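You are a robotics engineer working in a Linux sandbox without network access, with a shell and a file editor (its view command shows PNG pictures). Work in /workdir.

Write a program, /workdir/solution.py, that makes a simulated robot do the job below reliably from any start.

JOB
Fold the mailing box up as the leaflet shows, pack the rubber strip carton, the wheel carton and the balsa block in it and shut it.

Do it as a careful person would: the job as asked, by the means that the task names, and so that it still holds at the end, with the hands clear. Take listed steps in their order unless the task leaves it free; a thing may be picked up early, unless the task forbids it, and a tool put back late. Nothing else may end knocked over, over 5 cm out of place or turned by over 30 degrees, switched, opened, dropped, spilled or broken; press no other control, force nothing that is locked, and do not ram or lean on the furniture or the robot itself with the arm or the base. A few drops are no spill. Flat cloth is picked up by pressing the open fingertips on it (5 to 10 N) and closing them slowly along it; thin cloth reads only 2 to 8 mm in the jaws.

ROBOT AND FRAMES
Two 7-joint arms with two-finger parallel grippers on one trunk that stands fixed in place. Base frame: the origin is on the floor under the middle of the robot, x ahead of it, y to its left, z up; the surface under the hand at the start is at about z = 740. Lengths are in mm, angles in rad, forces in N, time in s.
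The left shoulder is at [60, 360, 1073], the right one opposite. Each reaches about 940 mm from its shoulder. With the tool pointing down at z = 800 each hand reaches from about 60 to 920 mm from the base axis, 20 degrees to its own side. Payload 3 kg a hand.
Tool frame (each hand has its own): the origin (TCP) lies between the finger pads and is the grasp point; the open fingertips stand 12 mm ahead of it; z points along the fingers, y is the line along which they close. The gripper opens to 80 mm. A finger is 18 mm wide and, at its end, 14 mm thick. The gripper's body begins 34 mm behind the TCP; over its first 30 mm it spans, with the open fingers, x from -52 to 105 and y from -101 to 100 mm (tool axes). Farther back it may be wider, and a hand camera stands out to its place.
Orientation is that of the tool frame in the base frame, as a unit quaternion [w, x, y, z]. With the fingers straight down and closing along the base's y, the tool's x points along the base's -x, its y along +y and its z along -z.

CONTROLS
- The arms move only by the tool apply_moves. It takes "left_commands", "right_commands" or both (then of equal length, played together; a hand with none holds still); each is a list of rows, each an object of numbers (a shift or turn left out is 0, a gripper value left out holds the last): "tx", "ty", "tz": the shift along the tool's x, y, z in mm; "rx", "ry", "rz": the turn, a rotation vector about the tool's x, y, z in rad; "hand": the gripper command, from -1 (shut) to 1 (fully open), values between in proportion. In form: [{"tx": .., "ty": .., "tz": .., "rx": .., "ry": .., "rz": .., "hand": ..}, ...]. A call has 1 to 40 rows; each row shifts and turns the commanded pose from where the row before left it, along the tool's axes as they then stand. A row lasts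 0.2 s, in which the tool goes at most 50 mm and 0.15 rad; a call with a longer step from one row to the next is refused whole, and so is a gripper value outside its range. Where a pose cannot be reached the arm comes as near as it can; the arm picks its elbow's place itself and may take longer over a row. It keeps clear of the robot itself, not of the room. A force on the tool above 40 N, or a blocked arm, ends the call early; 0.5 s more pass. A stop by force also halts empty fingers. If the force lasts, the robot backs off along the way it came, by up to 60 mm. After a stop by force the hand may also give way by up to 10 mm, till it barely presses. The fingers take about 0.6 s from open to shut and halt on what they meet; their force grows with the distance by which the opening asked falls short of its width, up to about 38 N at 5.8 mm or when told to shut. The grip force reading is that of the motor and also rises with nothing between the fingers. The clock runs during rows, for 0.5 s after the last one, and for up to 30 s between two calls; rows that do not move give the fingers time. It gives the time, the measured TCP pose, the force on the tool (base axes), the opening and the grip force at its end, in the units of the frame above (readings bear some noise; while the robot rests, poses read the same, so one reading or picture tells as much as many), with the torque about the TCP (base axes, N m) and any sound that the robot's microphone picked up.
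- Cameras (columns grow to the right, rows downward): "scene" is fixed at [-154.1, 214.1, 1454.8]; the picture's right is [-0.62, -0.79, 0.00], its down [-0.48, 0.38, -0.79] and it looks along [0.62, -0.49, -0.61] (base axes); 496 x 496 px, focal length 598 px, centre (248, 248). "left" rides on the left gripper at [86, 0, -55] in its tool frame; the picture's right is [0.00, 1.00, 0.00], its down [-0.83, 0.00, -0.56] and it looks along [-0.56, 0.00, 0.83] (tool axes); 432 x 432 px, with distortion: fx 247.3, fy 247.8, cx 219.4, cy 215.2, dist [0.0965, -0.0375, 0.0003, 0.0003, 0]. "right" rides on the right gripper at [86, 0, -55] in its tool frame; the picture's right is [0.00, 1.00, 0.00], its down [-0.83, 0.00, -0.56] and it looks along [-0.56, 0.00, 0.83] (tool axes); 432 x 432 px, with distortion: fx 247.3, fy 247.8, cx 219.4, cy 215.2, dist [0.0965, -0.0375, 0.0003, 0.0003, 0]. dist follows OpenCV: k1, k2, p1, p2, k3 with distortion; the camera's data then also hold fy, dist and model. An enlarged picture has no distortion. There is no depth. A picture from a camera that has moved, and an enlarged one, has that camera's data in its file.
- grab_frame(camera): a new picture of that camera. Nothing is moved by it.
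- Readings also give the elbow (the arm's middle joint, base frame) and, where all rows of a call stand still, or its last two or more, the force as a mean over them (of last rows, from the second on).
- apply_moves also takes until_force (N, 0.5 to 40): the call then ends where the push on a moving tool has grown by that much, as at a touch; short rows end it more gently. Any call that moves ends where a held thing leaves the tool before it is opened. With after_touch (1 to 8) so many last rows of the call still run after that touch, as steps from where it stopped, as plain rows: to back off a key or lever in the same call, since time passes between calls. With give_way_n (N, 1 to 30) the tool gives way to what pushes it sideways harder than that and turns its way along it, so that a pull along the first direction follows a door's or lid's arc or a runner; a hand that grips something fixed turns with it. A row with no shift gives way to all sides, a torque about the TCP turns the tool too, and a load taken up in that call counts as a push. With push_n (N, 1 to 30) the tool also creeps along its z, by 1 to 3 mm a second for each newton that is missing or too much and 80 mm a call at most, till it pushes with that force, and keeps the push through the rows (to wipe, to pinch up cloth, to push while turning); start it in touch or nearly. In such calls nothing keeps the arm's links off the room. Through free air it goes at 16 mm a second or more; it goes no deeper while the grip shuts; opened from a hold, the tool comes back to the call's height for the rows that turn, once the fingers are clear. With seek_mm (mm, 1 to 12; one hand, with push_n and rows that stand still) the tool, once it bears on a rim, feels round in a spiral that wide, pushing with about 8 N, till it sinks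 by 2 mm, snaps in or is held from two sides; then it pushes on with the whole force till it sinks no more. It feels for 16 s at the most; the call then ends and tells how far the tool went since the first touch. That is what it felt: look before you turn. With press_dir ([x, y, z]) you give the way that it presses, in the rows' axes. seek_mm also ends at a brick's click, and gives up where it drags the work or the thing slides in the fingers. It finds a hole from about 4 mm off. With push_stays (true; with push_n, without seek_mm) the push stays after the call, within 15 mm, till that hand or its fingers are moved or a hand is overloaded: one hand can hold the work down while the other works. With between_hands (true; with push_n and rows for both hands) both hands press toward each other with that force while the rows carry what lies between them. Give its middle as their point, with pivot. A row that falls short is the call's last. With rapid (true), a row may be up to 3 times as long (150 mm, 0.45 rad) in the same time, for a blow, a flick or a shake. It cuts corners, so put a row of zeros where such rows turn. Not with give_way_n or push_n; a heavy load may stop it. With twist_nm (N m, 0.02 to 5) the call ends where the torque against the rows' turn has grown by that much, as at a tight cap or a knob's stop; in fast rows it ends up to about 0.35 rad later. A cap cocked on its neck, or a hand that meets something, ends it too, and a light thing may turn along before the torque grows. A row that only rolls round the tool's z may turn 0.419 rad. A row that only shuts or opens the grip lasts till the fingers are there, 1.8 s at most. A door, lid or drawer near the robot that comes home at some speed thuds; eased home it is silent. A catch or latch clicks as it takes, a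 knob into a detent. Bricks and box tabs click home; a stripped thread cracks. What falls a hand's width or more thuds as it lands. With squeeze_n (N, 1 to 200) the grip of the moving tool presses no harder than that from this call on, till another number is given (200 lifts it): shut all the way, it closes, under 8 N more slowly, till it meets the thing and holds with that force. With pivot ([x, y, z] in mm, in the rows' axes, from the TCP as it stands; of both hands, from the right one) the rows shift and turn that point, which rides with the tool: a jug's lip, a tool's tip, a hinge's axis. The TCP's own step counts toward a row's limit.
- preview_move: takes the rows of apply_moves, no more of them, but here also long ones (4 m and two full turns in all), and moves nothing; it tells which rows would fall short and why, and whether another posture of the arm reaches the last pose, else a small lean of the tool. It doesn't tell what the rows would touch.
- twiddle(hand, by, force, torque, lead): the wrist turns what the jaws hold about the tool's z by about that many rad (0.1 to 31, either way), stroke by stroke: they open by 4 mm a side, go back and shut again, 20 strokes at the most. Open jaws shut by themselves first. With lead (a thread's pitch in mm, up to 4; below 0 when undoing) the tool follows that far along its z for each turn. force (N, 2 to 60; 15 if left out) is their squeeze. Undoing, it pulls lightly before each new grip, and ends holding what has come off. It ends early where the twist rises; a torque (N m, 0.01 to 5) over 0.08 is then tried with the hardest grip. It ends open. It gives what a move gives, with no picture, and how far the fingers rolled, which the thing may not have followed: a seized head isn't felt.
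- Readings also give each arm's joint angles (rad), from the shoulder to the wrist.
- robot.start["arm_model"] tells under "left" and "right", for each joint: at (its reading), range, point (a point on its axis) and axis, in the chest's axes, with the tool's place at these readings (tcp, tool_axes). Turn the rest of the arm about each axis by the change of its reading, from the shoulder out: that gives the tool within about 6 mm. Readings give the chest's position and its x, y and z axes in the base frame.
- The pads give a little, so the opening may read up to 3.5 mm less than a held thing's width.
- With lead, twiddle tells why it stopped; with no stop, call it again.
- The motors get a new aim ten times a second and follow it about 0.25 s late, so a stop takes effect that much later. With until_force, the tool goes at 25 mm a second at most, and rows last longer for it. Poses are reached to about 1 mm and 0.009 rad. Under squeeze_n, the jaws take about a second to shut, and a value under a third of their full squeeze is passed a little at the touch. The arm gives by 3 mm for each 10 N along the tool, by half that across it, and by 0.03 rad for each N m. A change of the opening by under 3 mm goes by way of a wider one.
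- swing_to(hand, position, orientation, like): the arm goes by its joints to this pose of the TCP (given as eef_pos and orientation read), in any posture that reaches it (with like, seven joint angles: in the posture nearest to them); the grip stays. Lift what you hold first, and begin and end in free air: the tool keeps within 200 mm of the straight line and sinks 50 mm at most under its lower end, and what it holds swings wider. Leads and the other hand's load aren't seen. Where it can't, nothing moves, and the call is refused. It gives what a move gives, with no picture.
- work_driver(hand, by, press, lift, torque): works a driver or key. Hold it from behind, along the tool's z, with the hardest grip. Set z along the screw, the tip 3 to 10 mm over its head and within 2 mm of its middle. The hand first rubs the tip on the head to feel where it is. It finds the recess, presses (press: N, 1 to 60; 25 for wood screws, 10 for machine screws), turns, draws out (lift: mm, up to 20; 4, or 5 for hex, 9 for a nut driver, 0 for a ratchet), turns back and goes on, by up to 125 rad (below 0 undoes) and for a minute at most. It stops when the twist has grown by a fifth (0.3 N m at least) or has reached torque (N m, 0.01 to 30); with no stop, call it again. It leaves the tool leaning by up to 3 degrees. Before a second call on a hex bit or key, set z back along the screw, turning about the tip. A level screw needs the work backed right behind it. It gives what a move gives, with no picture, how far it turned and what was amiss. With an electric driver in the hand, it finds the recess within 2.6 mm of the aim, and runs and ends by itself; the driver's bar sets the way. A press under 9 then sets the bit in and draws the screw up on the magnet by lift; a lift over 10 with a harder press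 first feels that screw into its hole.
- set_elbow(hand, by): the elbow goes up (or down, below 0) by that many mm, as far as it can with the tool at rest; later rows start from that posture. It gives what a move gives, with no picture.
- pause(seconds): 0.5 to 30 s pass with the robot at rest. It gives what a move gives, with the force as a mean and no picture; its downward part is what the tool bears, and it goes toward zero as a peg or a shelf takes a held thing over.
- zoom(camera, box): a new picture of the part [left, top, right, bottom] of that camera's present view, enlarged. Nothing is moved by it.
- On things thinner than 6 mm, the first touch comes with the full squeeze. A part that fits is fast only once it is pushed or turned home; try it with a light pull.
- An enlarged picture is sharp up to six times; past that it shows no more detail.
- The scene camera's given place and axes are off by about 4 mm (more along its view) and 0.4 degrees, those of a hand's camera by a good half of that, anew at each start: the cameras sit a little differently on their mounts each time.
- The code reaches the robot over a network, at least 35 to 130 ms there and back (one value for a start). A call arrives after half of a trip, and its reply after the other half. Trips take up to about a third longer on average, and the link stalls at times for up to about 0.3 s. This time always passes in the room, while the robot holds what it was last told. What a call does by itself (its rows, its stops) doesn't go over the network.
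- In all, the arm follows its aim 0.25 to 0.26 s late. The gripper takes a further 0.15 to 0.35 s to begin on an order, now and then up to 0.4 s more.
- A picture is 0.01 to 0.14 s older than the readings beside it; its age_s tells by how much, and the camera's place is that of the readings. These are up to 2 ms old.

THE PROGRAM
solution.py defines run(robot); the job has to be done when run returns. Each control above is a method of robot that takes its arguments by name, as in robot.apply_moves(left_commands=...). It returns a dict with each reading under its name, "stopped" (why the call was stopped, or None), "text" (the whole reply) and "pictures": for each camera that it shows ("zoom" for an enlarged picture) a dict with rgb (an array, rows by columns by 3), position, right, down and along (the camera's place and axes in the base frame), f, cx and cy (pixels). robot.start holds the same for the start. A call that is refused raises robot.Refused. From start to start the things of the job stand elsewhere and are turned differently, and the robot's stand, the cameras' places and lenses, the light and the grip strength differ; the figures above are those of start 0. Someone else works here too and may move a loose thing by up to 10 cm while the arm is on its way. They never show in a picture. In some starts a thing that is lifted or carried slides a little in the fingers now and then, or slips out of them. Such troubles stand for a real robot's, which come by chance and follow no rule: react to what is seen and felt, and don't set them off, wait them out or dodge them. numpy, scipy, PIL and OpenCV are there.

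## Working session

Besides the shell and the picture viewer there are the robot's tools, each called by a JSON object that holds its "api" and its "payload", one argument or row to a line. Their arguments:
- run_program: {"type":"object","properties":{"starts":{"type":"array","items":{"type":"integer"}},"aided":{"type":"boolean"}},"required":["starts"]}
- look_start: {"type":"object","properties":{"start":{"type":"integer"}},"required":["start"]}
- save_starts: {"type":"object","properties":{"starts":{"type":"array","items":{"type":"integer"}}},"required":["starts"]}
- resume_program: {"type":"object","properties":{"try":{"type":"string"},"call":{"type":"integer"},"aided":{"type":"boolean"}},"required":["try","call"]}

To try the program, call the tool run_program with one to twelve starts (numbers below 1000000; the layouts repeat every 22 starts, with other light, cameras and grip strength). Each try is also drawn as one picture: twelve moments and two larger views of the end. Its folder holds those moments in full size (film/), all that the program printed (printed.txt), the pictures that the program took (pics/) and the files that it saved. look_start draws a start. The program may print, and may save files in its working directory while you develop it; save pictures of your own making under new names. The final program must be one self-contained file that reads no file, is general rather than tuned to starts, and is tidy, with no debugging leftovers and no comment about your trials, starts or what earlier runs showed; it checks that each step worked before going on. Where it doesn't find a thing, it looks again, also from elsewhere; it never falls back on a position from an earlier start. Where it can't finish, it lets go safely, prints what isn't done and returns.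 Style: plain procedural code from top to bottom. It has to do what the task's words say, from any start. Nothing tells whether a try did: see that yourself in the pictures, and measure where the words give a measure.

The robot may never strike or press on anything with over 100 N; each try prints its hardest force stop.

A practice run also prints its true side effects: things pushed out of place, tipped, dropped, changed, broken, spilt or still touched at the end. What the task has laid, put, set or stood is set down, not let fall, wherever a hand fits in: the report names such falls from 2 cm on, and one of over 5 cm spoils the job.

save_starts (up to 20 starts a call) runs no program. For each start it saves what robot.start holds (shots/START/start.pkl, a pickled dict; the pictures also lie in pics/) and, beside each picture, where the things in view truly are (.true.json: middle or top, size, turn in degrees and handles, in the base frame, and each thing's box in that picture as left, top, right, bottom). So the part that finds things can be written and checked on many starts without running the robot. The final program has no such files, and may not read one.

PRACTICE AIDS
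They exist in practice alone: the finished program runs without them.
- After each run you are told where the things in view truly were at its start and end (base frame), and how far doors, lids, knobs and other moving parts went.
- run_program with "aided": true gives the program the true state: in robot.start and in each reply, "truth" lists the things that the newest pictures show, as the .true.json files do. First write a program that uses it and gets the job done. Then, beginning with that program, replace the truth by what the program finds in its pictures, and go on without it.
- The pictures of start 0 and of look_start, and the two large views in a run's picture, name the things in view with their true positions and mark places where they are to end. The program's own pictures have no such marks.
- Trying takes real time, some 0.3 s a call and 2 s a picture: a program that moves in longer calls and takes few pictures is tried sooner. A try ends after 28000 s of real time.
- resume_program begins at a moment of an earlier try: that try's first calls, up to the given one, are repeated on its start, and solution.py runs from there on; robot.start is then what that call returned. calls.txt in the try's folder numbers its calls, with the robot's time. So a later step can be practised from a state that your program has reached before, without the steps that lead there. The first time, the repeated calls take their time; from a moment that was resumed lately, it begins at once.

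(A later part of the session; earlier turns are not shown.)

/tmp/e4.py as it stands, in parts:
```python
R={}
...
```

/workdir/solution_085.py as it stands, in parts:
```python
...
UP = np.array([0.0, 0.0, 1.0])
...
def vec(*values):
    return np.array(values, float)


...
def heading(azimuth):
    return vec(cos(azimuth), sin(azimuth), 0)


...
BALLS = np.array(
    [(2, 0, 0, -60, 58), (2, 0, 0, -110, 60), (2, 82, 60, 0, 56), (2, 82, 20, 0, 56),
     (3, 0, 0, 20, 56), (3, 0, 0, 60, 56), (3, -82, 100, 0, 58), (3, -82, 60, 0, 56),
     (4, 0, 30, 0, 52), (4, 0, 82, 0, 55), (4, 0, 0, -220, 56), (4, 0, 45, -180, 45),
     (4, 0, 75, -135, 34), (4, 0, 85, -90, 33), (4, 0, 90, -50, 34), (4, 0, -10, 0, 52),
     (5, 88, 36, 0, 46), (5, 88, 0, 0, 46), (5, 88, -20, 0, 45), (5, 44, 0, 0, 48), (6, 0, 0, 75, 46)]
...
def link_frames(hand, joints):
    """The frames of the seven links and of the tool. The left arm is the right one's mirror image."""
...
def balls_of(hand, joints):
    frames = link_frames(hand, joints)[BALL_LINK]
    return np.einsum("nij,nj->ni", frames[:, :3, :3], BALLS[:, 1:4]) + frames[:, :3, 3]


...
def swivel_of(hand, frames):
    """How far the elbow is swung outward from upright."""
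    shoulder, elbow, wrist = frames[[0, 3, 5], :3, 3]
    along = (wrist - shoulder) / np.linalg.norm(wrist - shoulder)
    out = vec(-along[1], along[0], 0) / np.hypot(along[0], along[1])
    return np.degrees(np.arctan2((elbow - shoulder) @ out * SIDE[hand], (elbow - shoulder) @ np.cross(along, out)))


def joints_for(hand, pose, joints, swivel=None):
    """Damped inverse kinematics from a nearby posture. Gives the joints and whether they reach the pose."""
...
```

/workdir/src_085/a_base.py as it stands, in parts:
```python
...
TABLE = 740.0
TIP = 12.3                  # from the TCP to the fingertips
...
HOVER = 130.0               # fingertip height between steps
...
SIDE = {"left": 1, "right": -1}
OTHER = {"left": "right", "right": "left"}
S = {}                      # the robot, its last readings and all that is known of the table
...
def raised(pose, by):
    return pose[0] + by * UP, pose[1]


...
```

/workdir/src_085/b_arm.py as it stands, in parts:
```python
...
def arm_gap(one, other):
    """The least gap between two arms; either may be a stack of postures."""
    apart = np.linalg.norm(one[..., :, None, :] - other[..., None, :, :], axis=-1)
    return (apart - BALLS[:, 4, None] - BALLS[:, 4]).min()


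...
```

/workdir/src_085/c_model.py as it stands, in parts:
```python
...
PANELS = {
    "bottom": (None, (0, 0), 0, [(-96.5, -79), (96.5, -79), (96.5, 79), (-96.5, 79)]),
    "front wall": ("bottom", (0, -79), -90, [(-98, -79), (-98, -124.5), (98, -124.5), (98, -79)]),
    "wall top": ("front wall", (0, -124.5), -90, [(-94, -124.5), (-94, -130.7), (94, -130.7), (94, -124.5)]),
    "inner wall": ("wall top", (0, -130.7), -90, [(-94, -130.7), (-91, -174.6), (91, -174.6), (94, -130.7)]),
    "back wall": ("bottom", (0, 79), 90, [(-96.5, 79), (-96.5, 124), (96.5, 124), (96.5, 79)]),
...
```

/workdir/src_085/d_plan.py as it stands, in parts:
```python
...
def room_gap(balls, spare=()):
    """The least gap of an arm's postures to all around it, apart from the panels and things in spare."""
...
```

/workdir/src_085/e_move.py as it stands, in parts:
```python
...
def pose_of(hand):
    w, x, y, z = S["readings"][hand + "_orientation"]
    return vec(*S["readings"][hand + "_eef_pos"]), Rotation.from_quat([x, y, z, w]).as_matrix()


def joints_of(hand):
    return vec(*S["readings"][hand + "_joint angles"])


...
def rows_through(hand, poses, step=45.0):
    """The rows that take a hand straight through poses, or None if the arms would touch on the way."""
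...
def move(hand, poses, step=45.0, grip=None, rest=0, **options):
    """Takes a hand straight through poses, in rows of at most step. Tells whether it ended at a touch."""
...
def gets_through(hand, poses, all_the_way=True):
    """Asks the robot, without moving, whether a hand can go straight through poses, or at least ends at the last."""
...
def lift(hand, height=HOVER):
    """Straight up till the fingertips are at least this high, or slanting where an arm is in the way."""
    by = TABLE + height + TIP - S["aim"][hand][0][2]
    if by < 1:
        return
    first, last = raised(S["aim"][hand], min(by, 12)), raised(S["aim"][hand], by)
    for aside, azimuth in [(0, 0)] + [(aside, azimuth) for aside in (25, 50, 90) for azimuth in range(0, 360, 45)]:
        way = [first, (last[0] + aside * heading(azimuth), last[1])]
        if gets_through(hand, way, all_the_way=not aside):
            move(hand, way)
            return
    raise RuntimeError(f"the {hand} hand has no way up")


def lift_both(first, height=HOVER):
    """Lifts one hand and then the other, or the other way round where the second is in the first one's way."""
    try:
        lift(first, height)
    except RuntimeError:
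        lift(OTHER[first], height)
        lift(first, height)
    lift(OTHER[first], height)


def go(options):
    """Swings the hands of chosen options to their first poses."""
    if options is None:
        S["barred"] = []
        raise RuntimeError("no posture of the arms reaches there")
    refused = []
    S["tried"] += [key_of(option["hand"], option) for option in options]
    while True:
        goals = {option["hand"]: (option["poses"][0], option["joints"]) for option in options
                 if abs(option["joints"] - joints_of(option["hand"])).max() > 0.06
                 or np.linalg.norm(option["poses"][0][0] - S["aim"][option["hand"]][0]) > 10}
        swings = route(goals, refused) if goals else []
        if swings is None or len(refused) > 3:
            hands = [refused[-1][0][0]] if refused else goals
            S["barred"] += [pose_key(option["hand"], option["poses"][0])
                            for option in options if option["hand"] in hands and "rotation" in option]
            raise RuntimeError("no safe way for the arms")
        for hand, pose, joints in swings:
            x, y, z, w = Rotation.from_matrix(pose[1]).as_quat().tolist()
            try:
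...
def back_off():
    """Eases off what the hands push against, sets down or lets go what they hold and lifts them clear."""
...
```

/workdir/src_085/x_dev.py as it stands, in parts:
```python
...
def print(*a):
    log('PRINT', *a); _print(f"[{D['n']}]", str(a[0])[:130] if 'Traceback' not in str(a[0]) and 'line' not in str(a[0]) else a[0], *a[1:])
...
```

```bash
cd /workdir; cat > t136.py <<'EOF'
exec(open('solution_085.py').read())
np.set_printoptions(precision=2, suppress=True, linewidth=200)
L = vec(0.394, 0.782, 0.915, 1.794, -0.752, 0.955, -1.499); R = vec(-1.148, 0.749, 0.922, 2.48, -1.347, 0.588, -0.653)
def pairs(L, R):
    B = balls_of('left', L), balls_of('right', R)
    d = np.linalg.norm(B[0][:, None] - B[1], axis=-1) - BALLS[:, 4, None] - BALLS[:, 4]
    return [(int(i), int(j), round(d[i, j], 1)) for i, j in zip(*np.unravel_index(np.argsort(d.ravel())[:3], d.shape))]
print(pairs(L, R), 'swivels', swivel_of('left', link_frames('left', L)), swivel_of('right', link_frames('right', R)))
f = link_frames('right', R)[7]; p, r = f[:3, 3], f[:3, :3]
for aside in (0, 25, 50, 90):
  for az in range(0, 360, 45) if aside else [0]:
    j = R.copy(); out = []
    for s in (0, .33, .66, 1):
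        j = joints_for('right', (p + (12 + s * 115) * UP + s * aside * heading(az), r), j)[0]
        out.append(pairs(L, j)[0])
    print(aside, az, out)
print(balls_of('left', L)[:21]); print(balls_of('right', R)[:21])
EOF
python3 t136.py
```

```text
[(32, 9, np.float64(2.7)), (31, 9, np.float64(5.0)), (30, 9, np.float64(28.2))] swivels 33.970214252260966 34.48422687209145
0 0 [(32, 9, np.float64(0.8)), (32, 9, np.float64(6.7)), (32, 9, np.float64(28.3)), (17, 9, np.float64(18.0))]
25 0 [(32, 9, np.float64(0.8)), (32, 9, np.float64(11.8)), (18, 9, np.float64(37.0)), (17, 9, np.float64(32.1))]
25 45 [(32, 9, np.float64(0.8)), (32, 9, np.float64(8.4)), (18, 9, np.float64(27.6)), (17, 9, np.float64(17.3))]
25 90 [(32, 9, np.float64(0.8)), (32, 9, np.float64(4.0)), (18, 9, np.float64(19.1)), (17, 9, np.float64(2.6))]
25 135 [(32, 9, np.float64(0.8)), (32, 9, np.float64(1.3)), (18, 9, np.float64(17.2)), (17, 9, np.float64(-1.2))]
25 180 [(32, 9, np.float64(0.8)), (32, 9, np.float64(2.0)), (32, 9, np.float64(20.8)), (17, 9, np.float64(7.9))]
25 225 [(32, 9, np.float64(0.8)), (32, 9, np.float64(5.5)), (32, 9, np.float64(25.7)), (17, 9, np.float64(22.1))]
25 270 [(32, 9, np.float64(0.8)), (32, 9, np.float64(9.7)), (32, 9, np.float64(32.5)), (17, 9, np.float64(34.2))]
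25 315 [(32, 9, np.float64(0.8)), (32, 9, np.float64(12.3)), (32, 9, np.float64(37.4)), (17, 9, np.float64(38.5))]
50 0 [(32, 9, np.float64(0.8)), (32, 9, np.float64(17.4)), (18, 9, np.float64(46.1)), (17, 9, np.float64(49.0))]
50 45 [(32, 9, np.float64(0.8)), (32, 9, np.float64(10.7)), (18, 9, np.float64(27.5)), (17, 9, np.float64(20.3))]
50 90 [(32, 9, np.float64(0.8)), (32, 9, np.float64(1.6)), (18, 9, np.float64(9.4)), (17, 9, np.float64(-11.7))]
50 135 [(32, 9, np.float64(0.8)), (32, 9, np.float64(-3.9)), (18, 9, np.float64(6.0)), (17, 9, np.float64(-18.4))]
50 180 [(32, 9, np.float64(0.8)), (32, 9, np.float64(-2.1)), (32, 9, np.float64(15.5)), (17, 9, np.float64(3.0))]
50 225 [(32, 9, np.float64(0.8)), (32, 9, np.float64(5.0)), (32, 9, np.float64(24.8)), (17, 9, np.float64(29.2))]
50 270 [(32, 9, np.float64(0.8)), (32, 9, np.float64(13.0)), (32, 9, np.float64(37.8)), (17, 9, np.float64(51.0))]
50 315 [(32, 9, np.float64(0.8)), (32, 9, np.float64(18.1)), (32, 9, np.float64(47.7)), (17, 9, np.float64(59.9))]
90 0 [(32, 9, np.float64(0.8)), (32, 9, np.float64(27.0)), (18, 9, np.float64(62.8)), (17, 9, np.float64(79.4))]
90 45 [(32, 9, np.float64(0.8)), (32, 9, np.float64(15.5)), (18, 9, np.float64(30.3)), (17, 9, np.float64(32.1))]
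90 90 [(32, 9, np.float64(0.8)), (32, 9, np.float64(-1.4)), (18, 9, np.float64(-5.1)), (17, 9, np.float64(-30.9))]
90 135 [(32, 9, np.float64(0.8)), (32, 9, np.float64(-11.5)), (18, 9, np.float64(-10.0)), (17, 9, np.float64(-38.9))]
90 180 [(32, 9, np.float64(0.8)), (32, 9, np.float64(-7.2)), (31, 32, np.float64(6.5)), (31, 31, np.float64(-10.6))]
90 225 [(32, 9, np.float64(0.8)), (32, 9, np.float64(5.3)), (32, 9, np.float64(26.8)), (17, 9, np.float64(45.0))]
90 270 [(32, 9, np.float64(0.8)), (32, 9, np.float64(18.8)), (32, 9, np.float64(48.2)), (17, 9, np.float64(79.1))]
90 315 [(32, 9, np.float64(0.8)), (32, 9, np.float64(27.7)), (32, 9, np.float64(65.7)), (17, 9, np.float64(95.2))]
[[ 226.58  290.75 1254.63]
 [ 194.05  304.27 1219.16]
 [ 228.23  180.05 1295.48]
 [ 258.37  193.94 1273.14]
 [ 288.55  207.38 1250.58]
 [ 318.68  221.27 1228.24]
 [ 322.13   80.93 1253.08]
 [ 324.18  113.56 1276.12]
 [ 277.99 -149.11 1089.77]
 [ 226.09 -145.86 1089.78]
 [ 319.18   28.49 1216.5 ]
 [ 272.22   -1.33 1193.47]
 [ 239.98  -36.17 1167.55]
 [ 227.7   -72.26 1141.63]
 [ 220.66 -104.58 1118.59]
 [ 317.91 -151.61 1089.76]
 [ 302.45 -238.74 1125.92]
 [ 302.44 -238.81 1089.92]
 [ 302.43 -238.85 1069.92]
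 [ 305.18 -194.9  1089.84]
 [ 302.41 -238.95 1014.92]]
[[ 131.52 -518.96 1260.49]
 [ 117.55 -487.92 1223.87]
 [ 241.45 -515.7  1303.25]
 [ 228.99 -546.9  1281.54]
 [ 216.98 -578.14 1259.64]
 [ 204.52 -609.35 1237.93]
 [ 329.8  -554.49 1197.7 ]
 [ 316.3  -572.21 1230.93]
 [ 402.2  -410.82  961.82]
 [ 360.76 -379.41  961.72]
 [ 351.85 -526.37 1144.6 ]
 [ 329.49 -481.47 1111.3 ]
 [ 320.77 -443.42 1073.87]
 [ 327.99 -417.45 1036.47]
 [ 337.51 -396.72 1003.24]
 [ 434.08 -434.98  961.89]
 [ 479.16 -358.84  998.1 ]
 [ 479.27 -358.81  962.1 ]
 [ 479.33 -358.79  942.1 ]
 [ 452.69 -393.87  961.98]
 [ 479.49 -358.73  887.1 ]]
```

```bash
cd /workdir; cat >> t136.py <<'EOF'
print('-----')
S['readings'] = {'left_joint angles': L, 'right_joint angles': R, 'right_eef_pos': [480.1, -359.0, 755.0], 'right_orientation': [-0.001, 0.708, -0.706, 0.001]}
p, r = pose_of('right')
for dz in (-8, -5, -3, 0):
  for dx in (-2, 0, 2):
    S['aim'] = {'right': (p + [dx, 0, dz], r)}
    by = TABLE + 130 + TIP - S['aim']['right'][0][2]
    way = [raised(S['aim']['right'], 12), raised(S['aim']['right'], by)]
    print(dz, dx, rows_through('right', way) is not None, pairs(L, joints_for('right', way[0], R)[0])[0])
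for dz in range(0, 60, 5): print(dz, pairs(L, joints_for('right', (p + dz * UP, r), R)[0])[0])
EOF
python3 t136.py | sed -n '/-----/,$p'
```

```text
-----
-8 -2 True (32, 9, np.float64(1.0))
-8 0 True (32, 9, np.float64(2.1))
-8 2 True (32, 9, np.float64(3.3))
-5 -2 False (32, 9, np.float64(0.5))
-5 0 True (32, 9, np.float64(1.6))
-5 2 True (32, 9, np.float64(2.7))
-3 -2 False (32, 9, np.float64(0.1))
-3 0 True (32, 9, np.float64(1.3))
-3 2 True (32, 9, np.float64(2.4))
0 -2 False (32, 9, np.float64(-0.1))
0 0 True (32, 9, np.float64(1.1))
0 2 True (32, 9, np.float64(2.2))
0 (32, 9, np.float64(3.0))
5 (32, 9, np.float64(1.9))
10 (32, 9, np.float64(1.3))
15 (32, 9, np.float64(0.8))
20 (32, 9, np.float64(0.7))
25 (32, 9, np.float64(1.0))
30 (32, 9, np.float64(1.5))
35 (32, 9, np.float64(2.4))
40 (32, 9, np.float64(3.5))
45 (32, 9, np.float64(5.0))
50 (32, 9, np.float64(6.8))
55 (32, 9, np.float64(8.7))
```

```bash
cd /workdir/src; cat ed.py; cat > /tmp/fix.py <<'EOF'
exec(open('ed.py').read())
old = open('e_move.py').read()
a = old.index('    first, last = raised(S["aim"][hand], min(by, 12))')
b = old.index('def go(options):')
new = '''    first, last = raised(S["aim"][hand], min(by, 12)), raised(S["aim"][hand], by)
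    asides = [aside * heading(azimuth) for aside in (25, 50, 90) for azimuth in range(0, 360, 45)]
    for early, aside in [(0, np.zeros(3))] + [(early, aside) for early in (0, 0.12) for aside in asides]:
        way = [(first[0] + early * aside, first[1]), (last[0] + aside, last[1])]
        if gets_through(hand, way, all_the_way=not aside.any()):
            move(hand, way)
            return
    raise RuntimeError(f"the {hand} hand has no way up")


def make_room(hand):
    """Moves a lifted hand a little aside, the way that takes it farthest from the other arm."""
    (position, rotation), still = S["aim"][hand], balls_of(OTHER[hand], joints_of(OTHER[hand]))
    best = arm_gap(balls_of(hand, joints_of(hand)), still), None
    for azimuth in range(0, 360, 45):
        pose = position + 40 * heading(azimuth), rotation
        balls = balls_of(hand, joints_for(hand, pose, joints_of(hand))[0])
        if arm_gap(balls, still) > best[0] and room_gap(balls) > 5 and gets_through(hand, [pose]):
            best = arm_gap(balls, still), pose
    if best[1] is not None:
        move(hand, [best[1]])


def lift_both(first, height=HOVER):
    """Lifts one hand and then the other. The order turns round, or the first steps aside, where they are in the way."""
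    try:
        lift(first, height)
    except RuntimeError:
        first = OTHER[first]
        lift(first, height)
    try:
        lift(OTHER[first], height)
    except RuntimeError:
        make_room(first)
        lift(OTHER[first], height)


'''
open('e_move.py', 'w').write(old[:a] + new + old[b:])
EOF
python3 /tmp/fix.py; diff e_move.py ../src_085/e_move.py; grep -n "lift_both\|lift(" [f-n]_*.py; ./mk a_base.py b_arm.py c_model.py d_plan.py e_move.py f_see.py g_find.py h_things.py i_look.py j_carry.py k_fold.py l_pack.py m_lid.py n_run.py; cd ..; awk 'length>120' solution.py; cp solution.py solution_088.py
cat >> solution.py <<'EOF'


def run(robot):
    S.update(robot=robot, readings=dict(robot.start), clicks=0, box=vec(427, -299, -3), angles=dict.fromkeys(PANELS, 0.0),
             things={}, packed=[], clutter=[], tried=[], barred=[])
    S["angles"]["right side"] = 82.0
    S["aim"] = {hand: pose_of(hand) for hand in SIDE}
    S["aim"]["right"] = (S["aim"]["right"][0] + [-2, 0, -4], S["aim"]["right"][1])
    gap = lambda: round(arm_gap(*(balls_of(h, joints_of(h)) for h in SIDE)), 1)
    by = TABLE + HOVER + TIP - S["aim"]["right"][0][2]
    print("gap", gap(), "straight way accepted:", rows_through("right", [raised(S["aim"]["right"], 12), raised(S["aim"]["right"], by)]) is not None)
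    if MODE == "room":
        make_room("left")
        print("after make_room", gap(), pose_of("left")[0])
    back_off()
    print("after back_off", gap(), [pose_of(h)[0] for h in SIDE], [S["readings"][h + "_ft_force"] for h in SIDE])
    make_room("left")
    print("after make_room", gap(), pose_of("left")[0])
MODE = "slant"
EOF
```

```text
def sub(f,a,b):
    f='/workdir/src/'+f; s=open(f).read(); assert s.count(a)==1,(f,a,s.count(a)); open(f,'w').write(s.replace(a,b))
def cut(f,a,b,new):
    f='/workdir/src/'+f; s=open(f).read(); i=s.index(a); j=len(s) if b is None else s.index(b,i); open(f,'w').write(s[:i]+new+s[j:])
97,100c97,99
<     asides = [aside * heading(azimuth) for aside in (25, 50, 90) for azimuth in range(0, 360, 45)]
<     for early, aside in [(0, np.zeros(3))] + [(early, aside) for early in (0, 0.12) for aside in asides]:
<         way = [(first[0] + early * aside, first[1]), (last[0] + aside, last[1])]
<         if gets_through(hand, way, all_the_way=not aside.any()):
---
>     for aside, azimuth in [(0, 0)] + [(aside, azimuth) for aside in (25, 50, 90) for azimuth in range(0, 360, 45)]:
>         way = [first, (last[0] + aside * heading(azimuth), last[1])]
>         if gets_through(hand, way, all_the_way=not aside):
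106,118d104
< def make_room(hand):
<     """Moves a lifted hand a little aside, the way that takes it farthest from the other arm."""
<     (position, rotation), still = S["aim"][hand], balls_of(OTHER[hand], joints_of(OTHER[hand]))
<     best = arm_gap(balls_of(hand, joints_of(hand)), still), None
<     for azimuth in range(0, 360, 45):
<         pose = position + 40 * heading(azimuth), rotation
<         balls = balls_of(hand, joints_for(hand, pose, joints_of(hand))[0])
<         if arm_gap(balls, still) > best[0] and room_gap(balls) > 5 and gets_through(hand, [pose]):
<             best = arm_gap(balls, still), pose
<     if best[1] is not None:
<         move(hand, [best[1]])
< 
< 
120c106
<     """Lifts one hand and then the other. The order turns round, or the first steps aside, where they are in the way."""
---
>     """Lifts one hand and then the other, or the other way round where the second is in the first one's way."""
124,129d109
<         first = OTHER[first]
<         lift(first, height)
<     try:
<         lift(OTHER[first], height)
<     except RuntimeError:
<         make_room(first)
130a111,112
>         lift(first, height)
>     lift(OTHER[first], height)
i_look.py:48:        lift(hand, 340)
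j_carry.py:109:    lift(work["hand"])
k_fold.py:128:    lift_both(hand)
k_fold.py:241:    lift_both(hand)
l_pack.py:181:    lift(hand)
l_pack.py:210:            lift(hand)
l_pack.py:214:        lift(hand)
m_lid.py:89:    lift(hand, 200)
```

{"api": "resume_program", "payload": {
  "try": "086_start136",
  "call": 127
}}

```text
start 136: the program ran to its end; ended at 227 s after 6 calls; force stops 0; side effects: none; picture: runs/088_start136/film.png
truly, at the start (base frame, mm): mailing box middle [387.0, -299.0, 741.0], turned 9.0 degrees; rubber strip carton middle [518.0, -603.0, 754.0], turned 160.0 degrees; mailing box inside top [386.0, -297.0, 743.0], turned 9.0 degrees; wheel carton middle [345.0, -527.0, 753.0], turned -77.0 degrees; balsa block middle [335.0, -656.0, 752.0], turned 127.0 degrees; mailing box wall top middle [406.0, -425.0, 741.0], turned to -0.0 degrees (shut 90.0, open 0.0); mailing box front wall middle [402.0, -400.0, 741.0], turned to -0.0 degrees (shut 90.0, open 0.0); mailing box inner wall middle [410.0, -450.0, 741.0], turned to 0.0 degrees (shut 90.0, open 0.0); mailing box left front ear middle [285.0, -420.0, 741.0], turned to -0.0 degrees (shut 90.0, open 0.0); mailing box right front ear middle [520.0, -384.0, 741.0], turned to -0.0 degrees (shut 90.0, open 0.0); mailing box left side middle [269.0, -317.0, 741.0], turned to 0.0 degrees (shut 90.0, open 0.0); mailing box right side middle [504.0, -281.0, 741.0], turned to 0.0 degrees (shut 90.0, open 0.0); mailing box right lid wing middle [464.0, -83.0, 741.0], turned to 0.0 degrees (shut 90.0, open 0.0); propeller unit middle [561.0, 150.0, 771.0], turned -90.0 degrees; mailing box back wall middle [371.0, -198.0, 741.0], turned to -0.0 degrees (shut 90.0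, open 0.0); mailing box lid flap middle [342.0, -12.0, 741.0], turned to 0.0 degrees (shut 90.0, open 0.0)
truly, at the end (base frame, mm): mailing box middle [427.0, -299.0, 742.0], turned -3.0 degrees; rubber strip carton middle [518.0, -603.0, 754.0], turned 160.0 degrees; mailing box inside top [427.0, -298.0, 743.0], turned -3.0 degrees; wheel carton middle [345.0, -527.0, 753.0], turned -77.0 degrees; balsa block middle [335.0, -656.0, 752.0], turned 127.0 degrees; mailing box right front ear middle [520.0, -409.0, 764.0], turned to -0.5 degrees (shut 90.0, open 0.0); mailing box right side middle [526.0, -305.0, 764.0], turned to 81.8 degrees (shut 90.0, open 0.0); mailing box left back ear middle [314.0, -191.0, 744.0], turned to 0.1 degrees (shut 90.0, open 0.0); mailing box left side middle [308.0, -292.0, 744.0], turned to 6.4 degrees (shut 90.0, open 0.0); mailing box front wall middle [421.0, -401.0, 742.0], turned to 0.1 degrees (shut 90.0, open 0.0); mailing box wall top middle [419.0, -427.0, 742.0], turned to 0.0 degrees (shut 90.0, open 0.0); mailing box inner wall middle [418.0, -452.0, 742.0], turned to -0.0 degrees (shut 90.0, open 0.0); mailing box left lid wing middle [330.0, -92.0, 742.0], turned to 0.1 degrees (shut 90.0, open 0.0); mailing box right back ear middle [532.0, -204.0, 764.0], turned to -0.5 degrees (shut 90.0, open 0.0); mailing box back wall middle [433.0, -198.0, 742.0], turned to -0.0 degrees (shut 90.0, open 0.0); mailing box left front ear middle [302.0, -396.0, 744.0], turned to 0.1 degrees (shut 90.0, open 0.0)
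truly, parts that move: mailing box wall top turns from 90 (shut) to 0 (open) degrees: -0 at the start, -0 to -0 on the way, 0 at the end; mailing box front wall turns from 90 (shut) to 0 (open) degrees: -0 at the start, -0 to 0.1 on the way, 0.1 at the end; mailing box inner wall turns from 90 (shut) to 0 (open) degrees: 0 at the start, 0 to 0 on the way, -0 at the end; mailing box left front ear turns from 90 (shut) to 0 (open) degrees: -0 at the start, -0 to 0.1 on the way, 0.1 at the end; mailing box right front ear turns from 90 (shut) to 0 (open) degrees: -0 at the start, -0.5 to -0 on the way, -0.5 at the end; mailing box left side turns from 90 (shut) to 0 (open) degrees: 0 at the start, 0 to 6.4 on the way, 6.4 at the end; mailing box right side turns from 90 (shut) to 0 (open) degrees: 0 at the start, 0 to 81.8 on the way, 81.8 at the end; mailing box right lid wing turns from 90 (shut) to 0 (open) degrees: 0 at the start, 0 to 0 on the way, 0 at the end
gap 2.7 straight way accepted: False
after back_off 32.4 [array([ 301.5, -239.8,  882.6]), array([ 503.1, -357.6,  880.7])] [[-0.8, -1.0, 0.5], [0.5, 0.2, 0.1]]
after make_room 74.0 [ 274.1 -210.3  882.7]
```

```bash
cd /workdir; sed -i 's/^MODE = "slant"/MODE = "room"/' solution.py
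```

```text
(no output)
```

{"api": "resume_program", "payload": {
  "try": "086_start136",
  "call": 127
}}

```text
start 136: the program ran to its end; ended at 228 s after 10 calls; force stops 0; side effects: none; picture: runs/089_start136/film.png
truly, at the start (base frame, mm): mailing box middle [387.0, -299.0, 741.0], turned 9.0 degrees; rubber strip carton middle [518.0, -603.0, 754.0], turned 160.0 degrees; mailing box inside top [386.0, -297.0, 743.0], turned 9.0 degrees; wheel carton middle [345.0, -527.0, 753.0], turned -77.0 degrees; balsa block middle [335.0, -656.0, 752.0], turned 127.0 degrees; mailing box wall top middle [406.0, -425.0, 741.0], turned to -0.0 degrees (shut 90.0, open 0.0); mailing box front wall middle [402.0, -400.0, 741.0], turned to -0.0 degrees (shut 90.0, open 0.0); mailing box inner wall middle [410.0, -450.0, 741.0], turned to 0.0 degrees (shut 90.0, open 0.0); mailing box left front ear middle [285.0, -420.0, 741.0], turned to -0.0 degrees (shut 90.0, open 0.0); mailing box right front ear middle [520.0, -384.0, 741.0], turned to -0.0 degrees (shut 90.0, open 0.0); mailing box left side middle [269.0, -317.0, 741.0], turned to 0.0 degrees (shut 90.0, open 0.0); mailing box right side middle [504.0, -281.0, 741.0], turned to 0.0 degrees (shut 90.0, open 0.0); mailing box right lid wing middle [464.0, -83.0, 741.0], turned to 0.0 degrees (shut 90.0, open 0.0); propeller unit middle [561.0, 150.0, 771.0], turned -90.0 degrees; mailing box back wall middle [371.0, -198.0, 741.0], turned to -0.0 degrees (shut 90.0, open 0.0); mailing box lid flap middle [342.0, -12.0, 741.0], turned to 0.0 degrees (shut 90.0, open 0.0)
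truly, at the end (base frame, mm): mailing box middle [426.0, -299.0, 741.0], turned -3.0 degrees; rubber strip carton middle [518.0, -603.0, 754.0], turned 160.0 degrees; mailing box inside top [427.0, -298.0, 743.0], turned -3.0 degrees; wheel carton middle [345.0, -527.0, 753.0], turned -77.0 degrees; balsa block middle [335.0, -656.0, 752.0], turned 127.0 degrees; mailing box right front ear middle [520.0, -409.0, 764.0], turned to -0.5 degrees (shut 90.0, open 0.0); mailing box right side middle [526.0, -305.0, 764.0], turned to 81.8 degrees (shut 90.0, open 0.0); mailing box left back ear middle [314.0, -191.0, 744.0], turned to 0.1 degrees (shut 90.0, open 0.0); mailing box front wall middle [420.0, -401.0, 742.0], turned to 0.1 degrees (shut 90.0, open 0.0); mailing box wall top middle [419.0, -427.0, 742.0], turned to 0.0 degrees (shut 90.0, open 0.0); mailing box inner wall middle [417.0, -452.0, 742.0], turned to -0.0 degrees (shut 90.0, open 0.0); mailing box left side middle [308.0, -292.0, 744.0], turned to 6.4 degrees (shut 90.0, open 0.0); mailing box left lid wing middle [329.0, -92.0, 742.0], turned to 0.1 degrees (shut 90.0, open 0.0); mailing box right back ear middle [532.0, -204.0, 764.0], turned to -0.5 degrees (shut 90.0, open 0.0); mailing box back wall middle [432.0, -198.0, 742.0], turned to 0.0 degrees (shut 90.0, open 0.0); mailing box left front ear middle [302.0, -396.0, 744.0], turned to 0.1 degrees (shut 90.0, open 0.0)
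truly, parts that move: mailing box wall top turns from 90 (shut) to 0 (open) degrees: -0 at the start, -0 to -0 on the way, 0 at the end; mailing box front wall turns from 90 (shut) to 0 (open) degrees: -0 at the start, -0 to 0.1 on the way, 0.1 at the end; mailing box inner wall turns from 90 (shut) to 0 (open) degrees: 0 at the start, 0 to 0 on the way, -0 at the end; mailing box left front ear turns from 90 (shut) to 0 (open) degrees: -0 at the start, -0 to 0.1 on the way, 0.1 at the end; mailing box right front ear turns from 90 (shut) to 0 (open) degrees: -0 at the start, -0.5 to -0 on the way, -0.5 at the end; mailing box left side turns from 90 (shut) to 0 (open) degrees: 0 at the start, 0 to 6.4 on the way, 6.4 at the end; mailing box right side turns from 90 (shut) to 0 (open) degrees: 0 at the start, 0 to 81.8 on the way, 81.8 at the end; mailing box right lid wing turns from 90 (shut) to 0 (open) degrees: 0 at the start, 0 to 0 on the way, 0 at the end
gap 2.7 straight way accepted: False
after make_room 42.4 [ 273.8 -211.3  883.1]
after back_off 57.3 [array([ 273.7, -211.7,  882.8]), array([ 477.8, -358.2,  881.1])] [[0.5, 0.4, 0.6], [-0.5, -0.4, 0.1]]
after make_room 98.6 [ 245.  -183.6  881.5]
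```

```bash
cd /workdir; cp solution_085.py solution.py
```

```text
(no output)
```

```bash
cd /workdir/src; ./mkd
```

```text
(no output)
```

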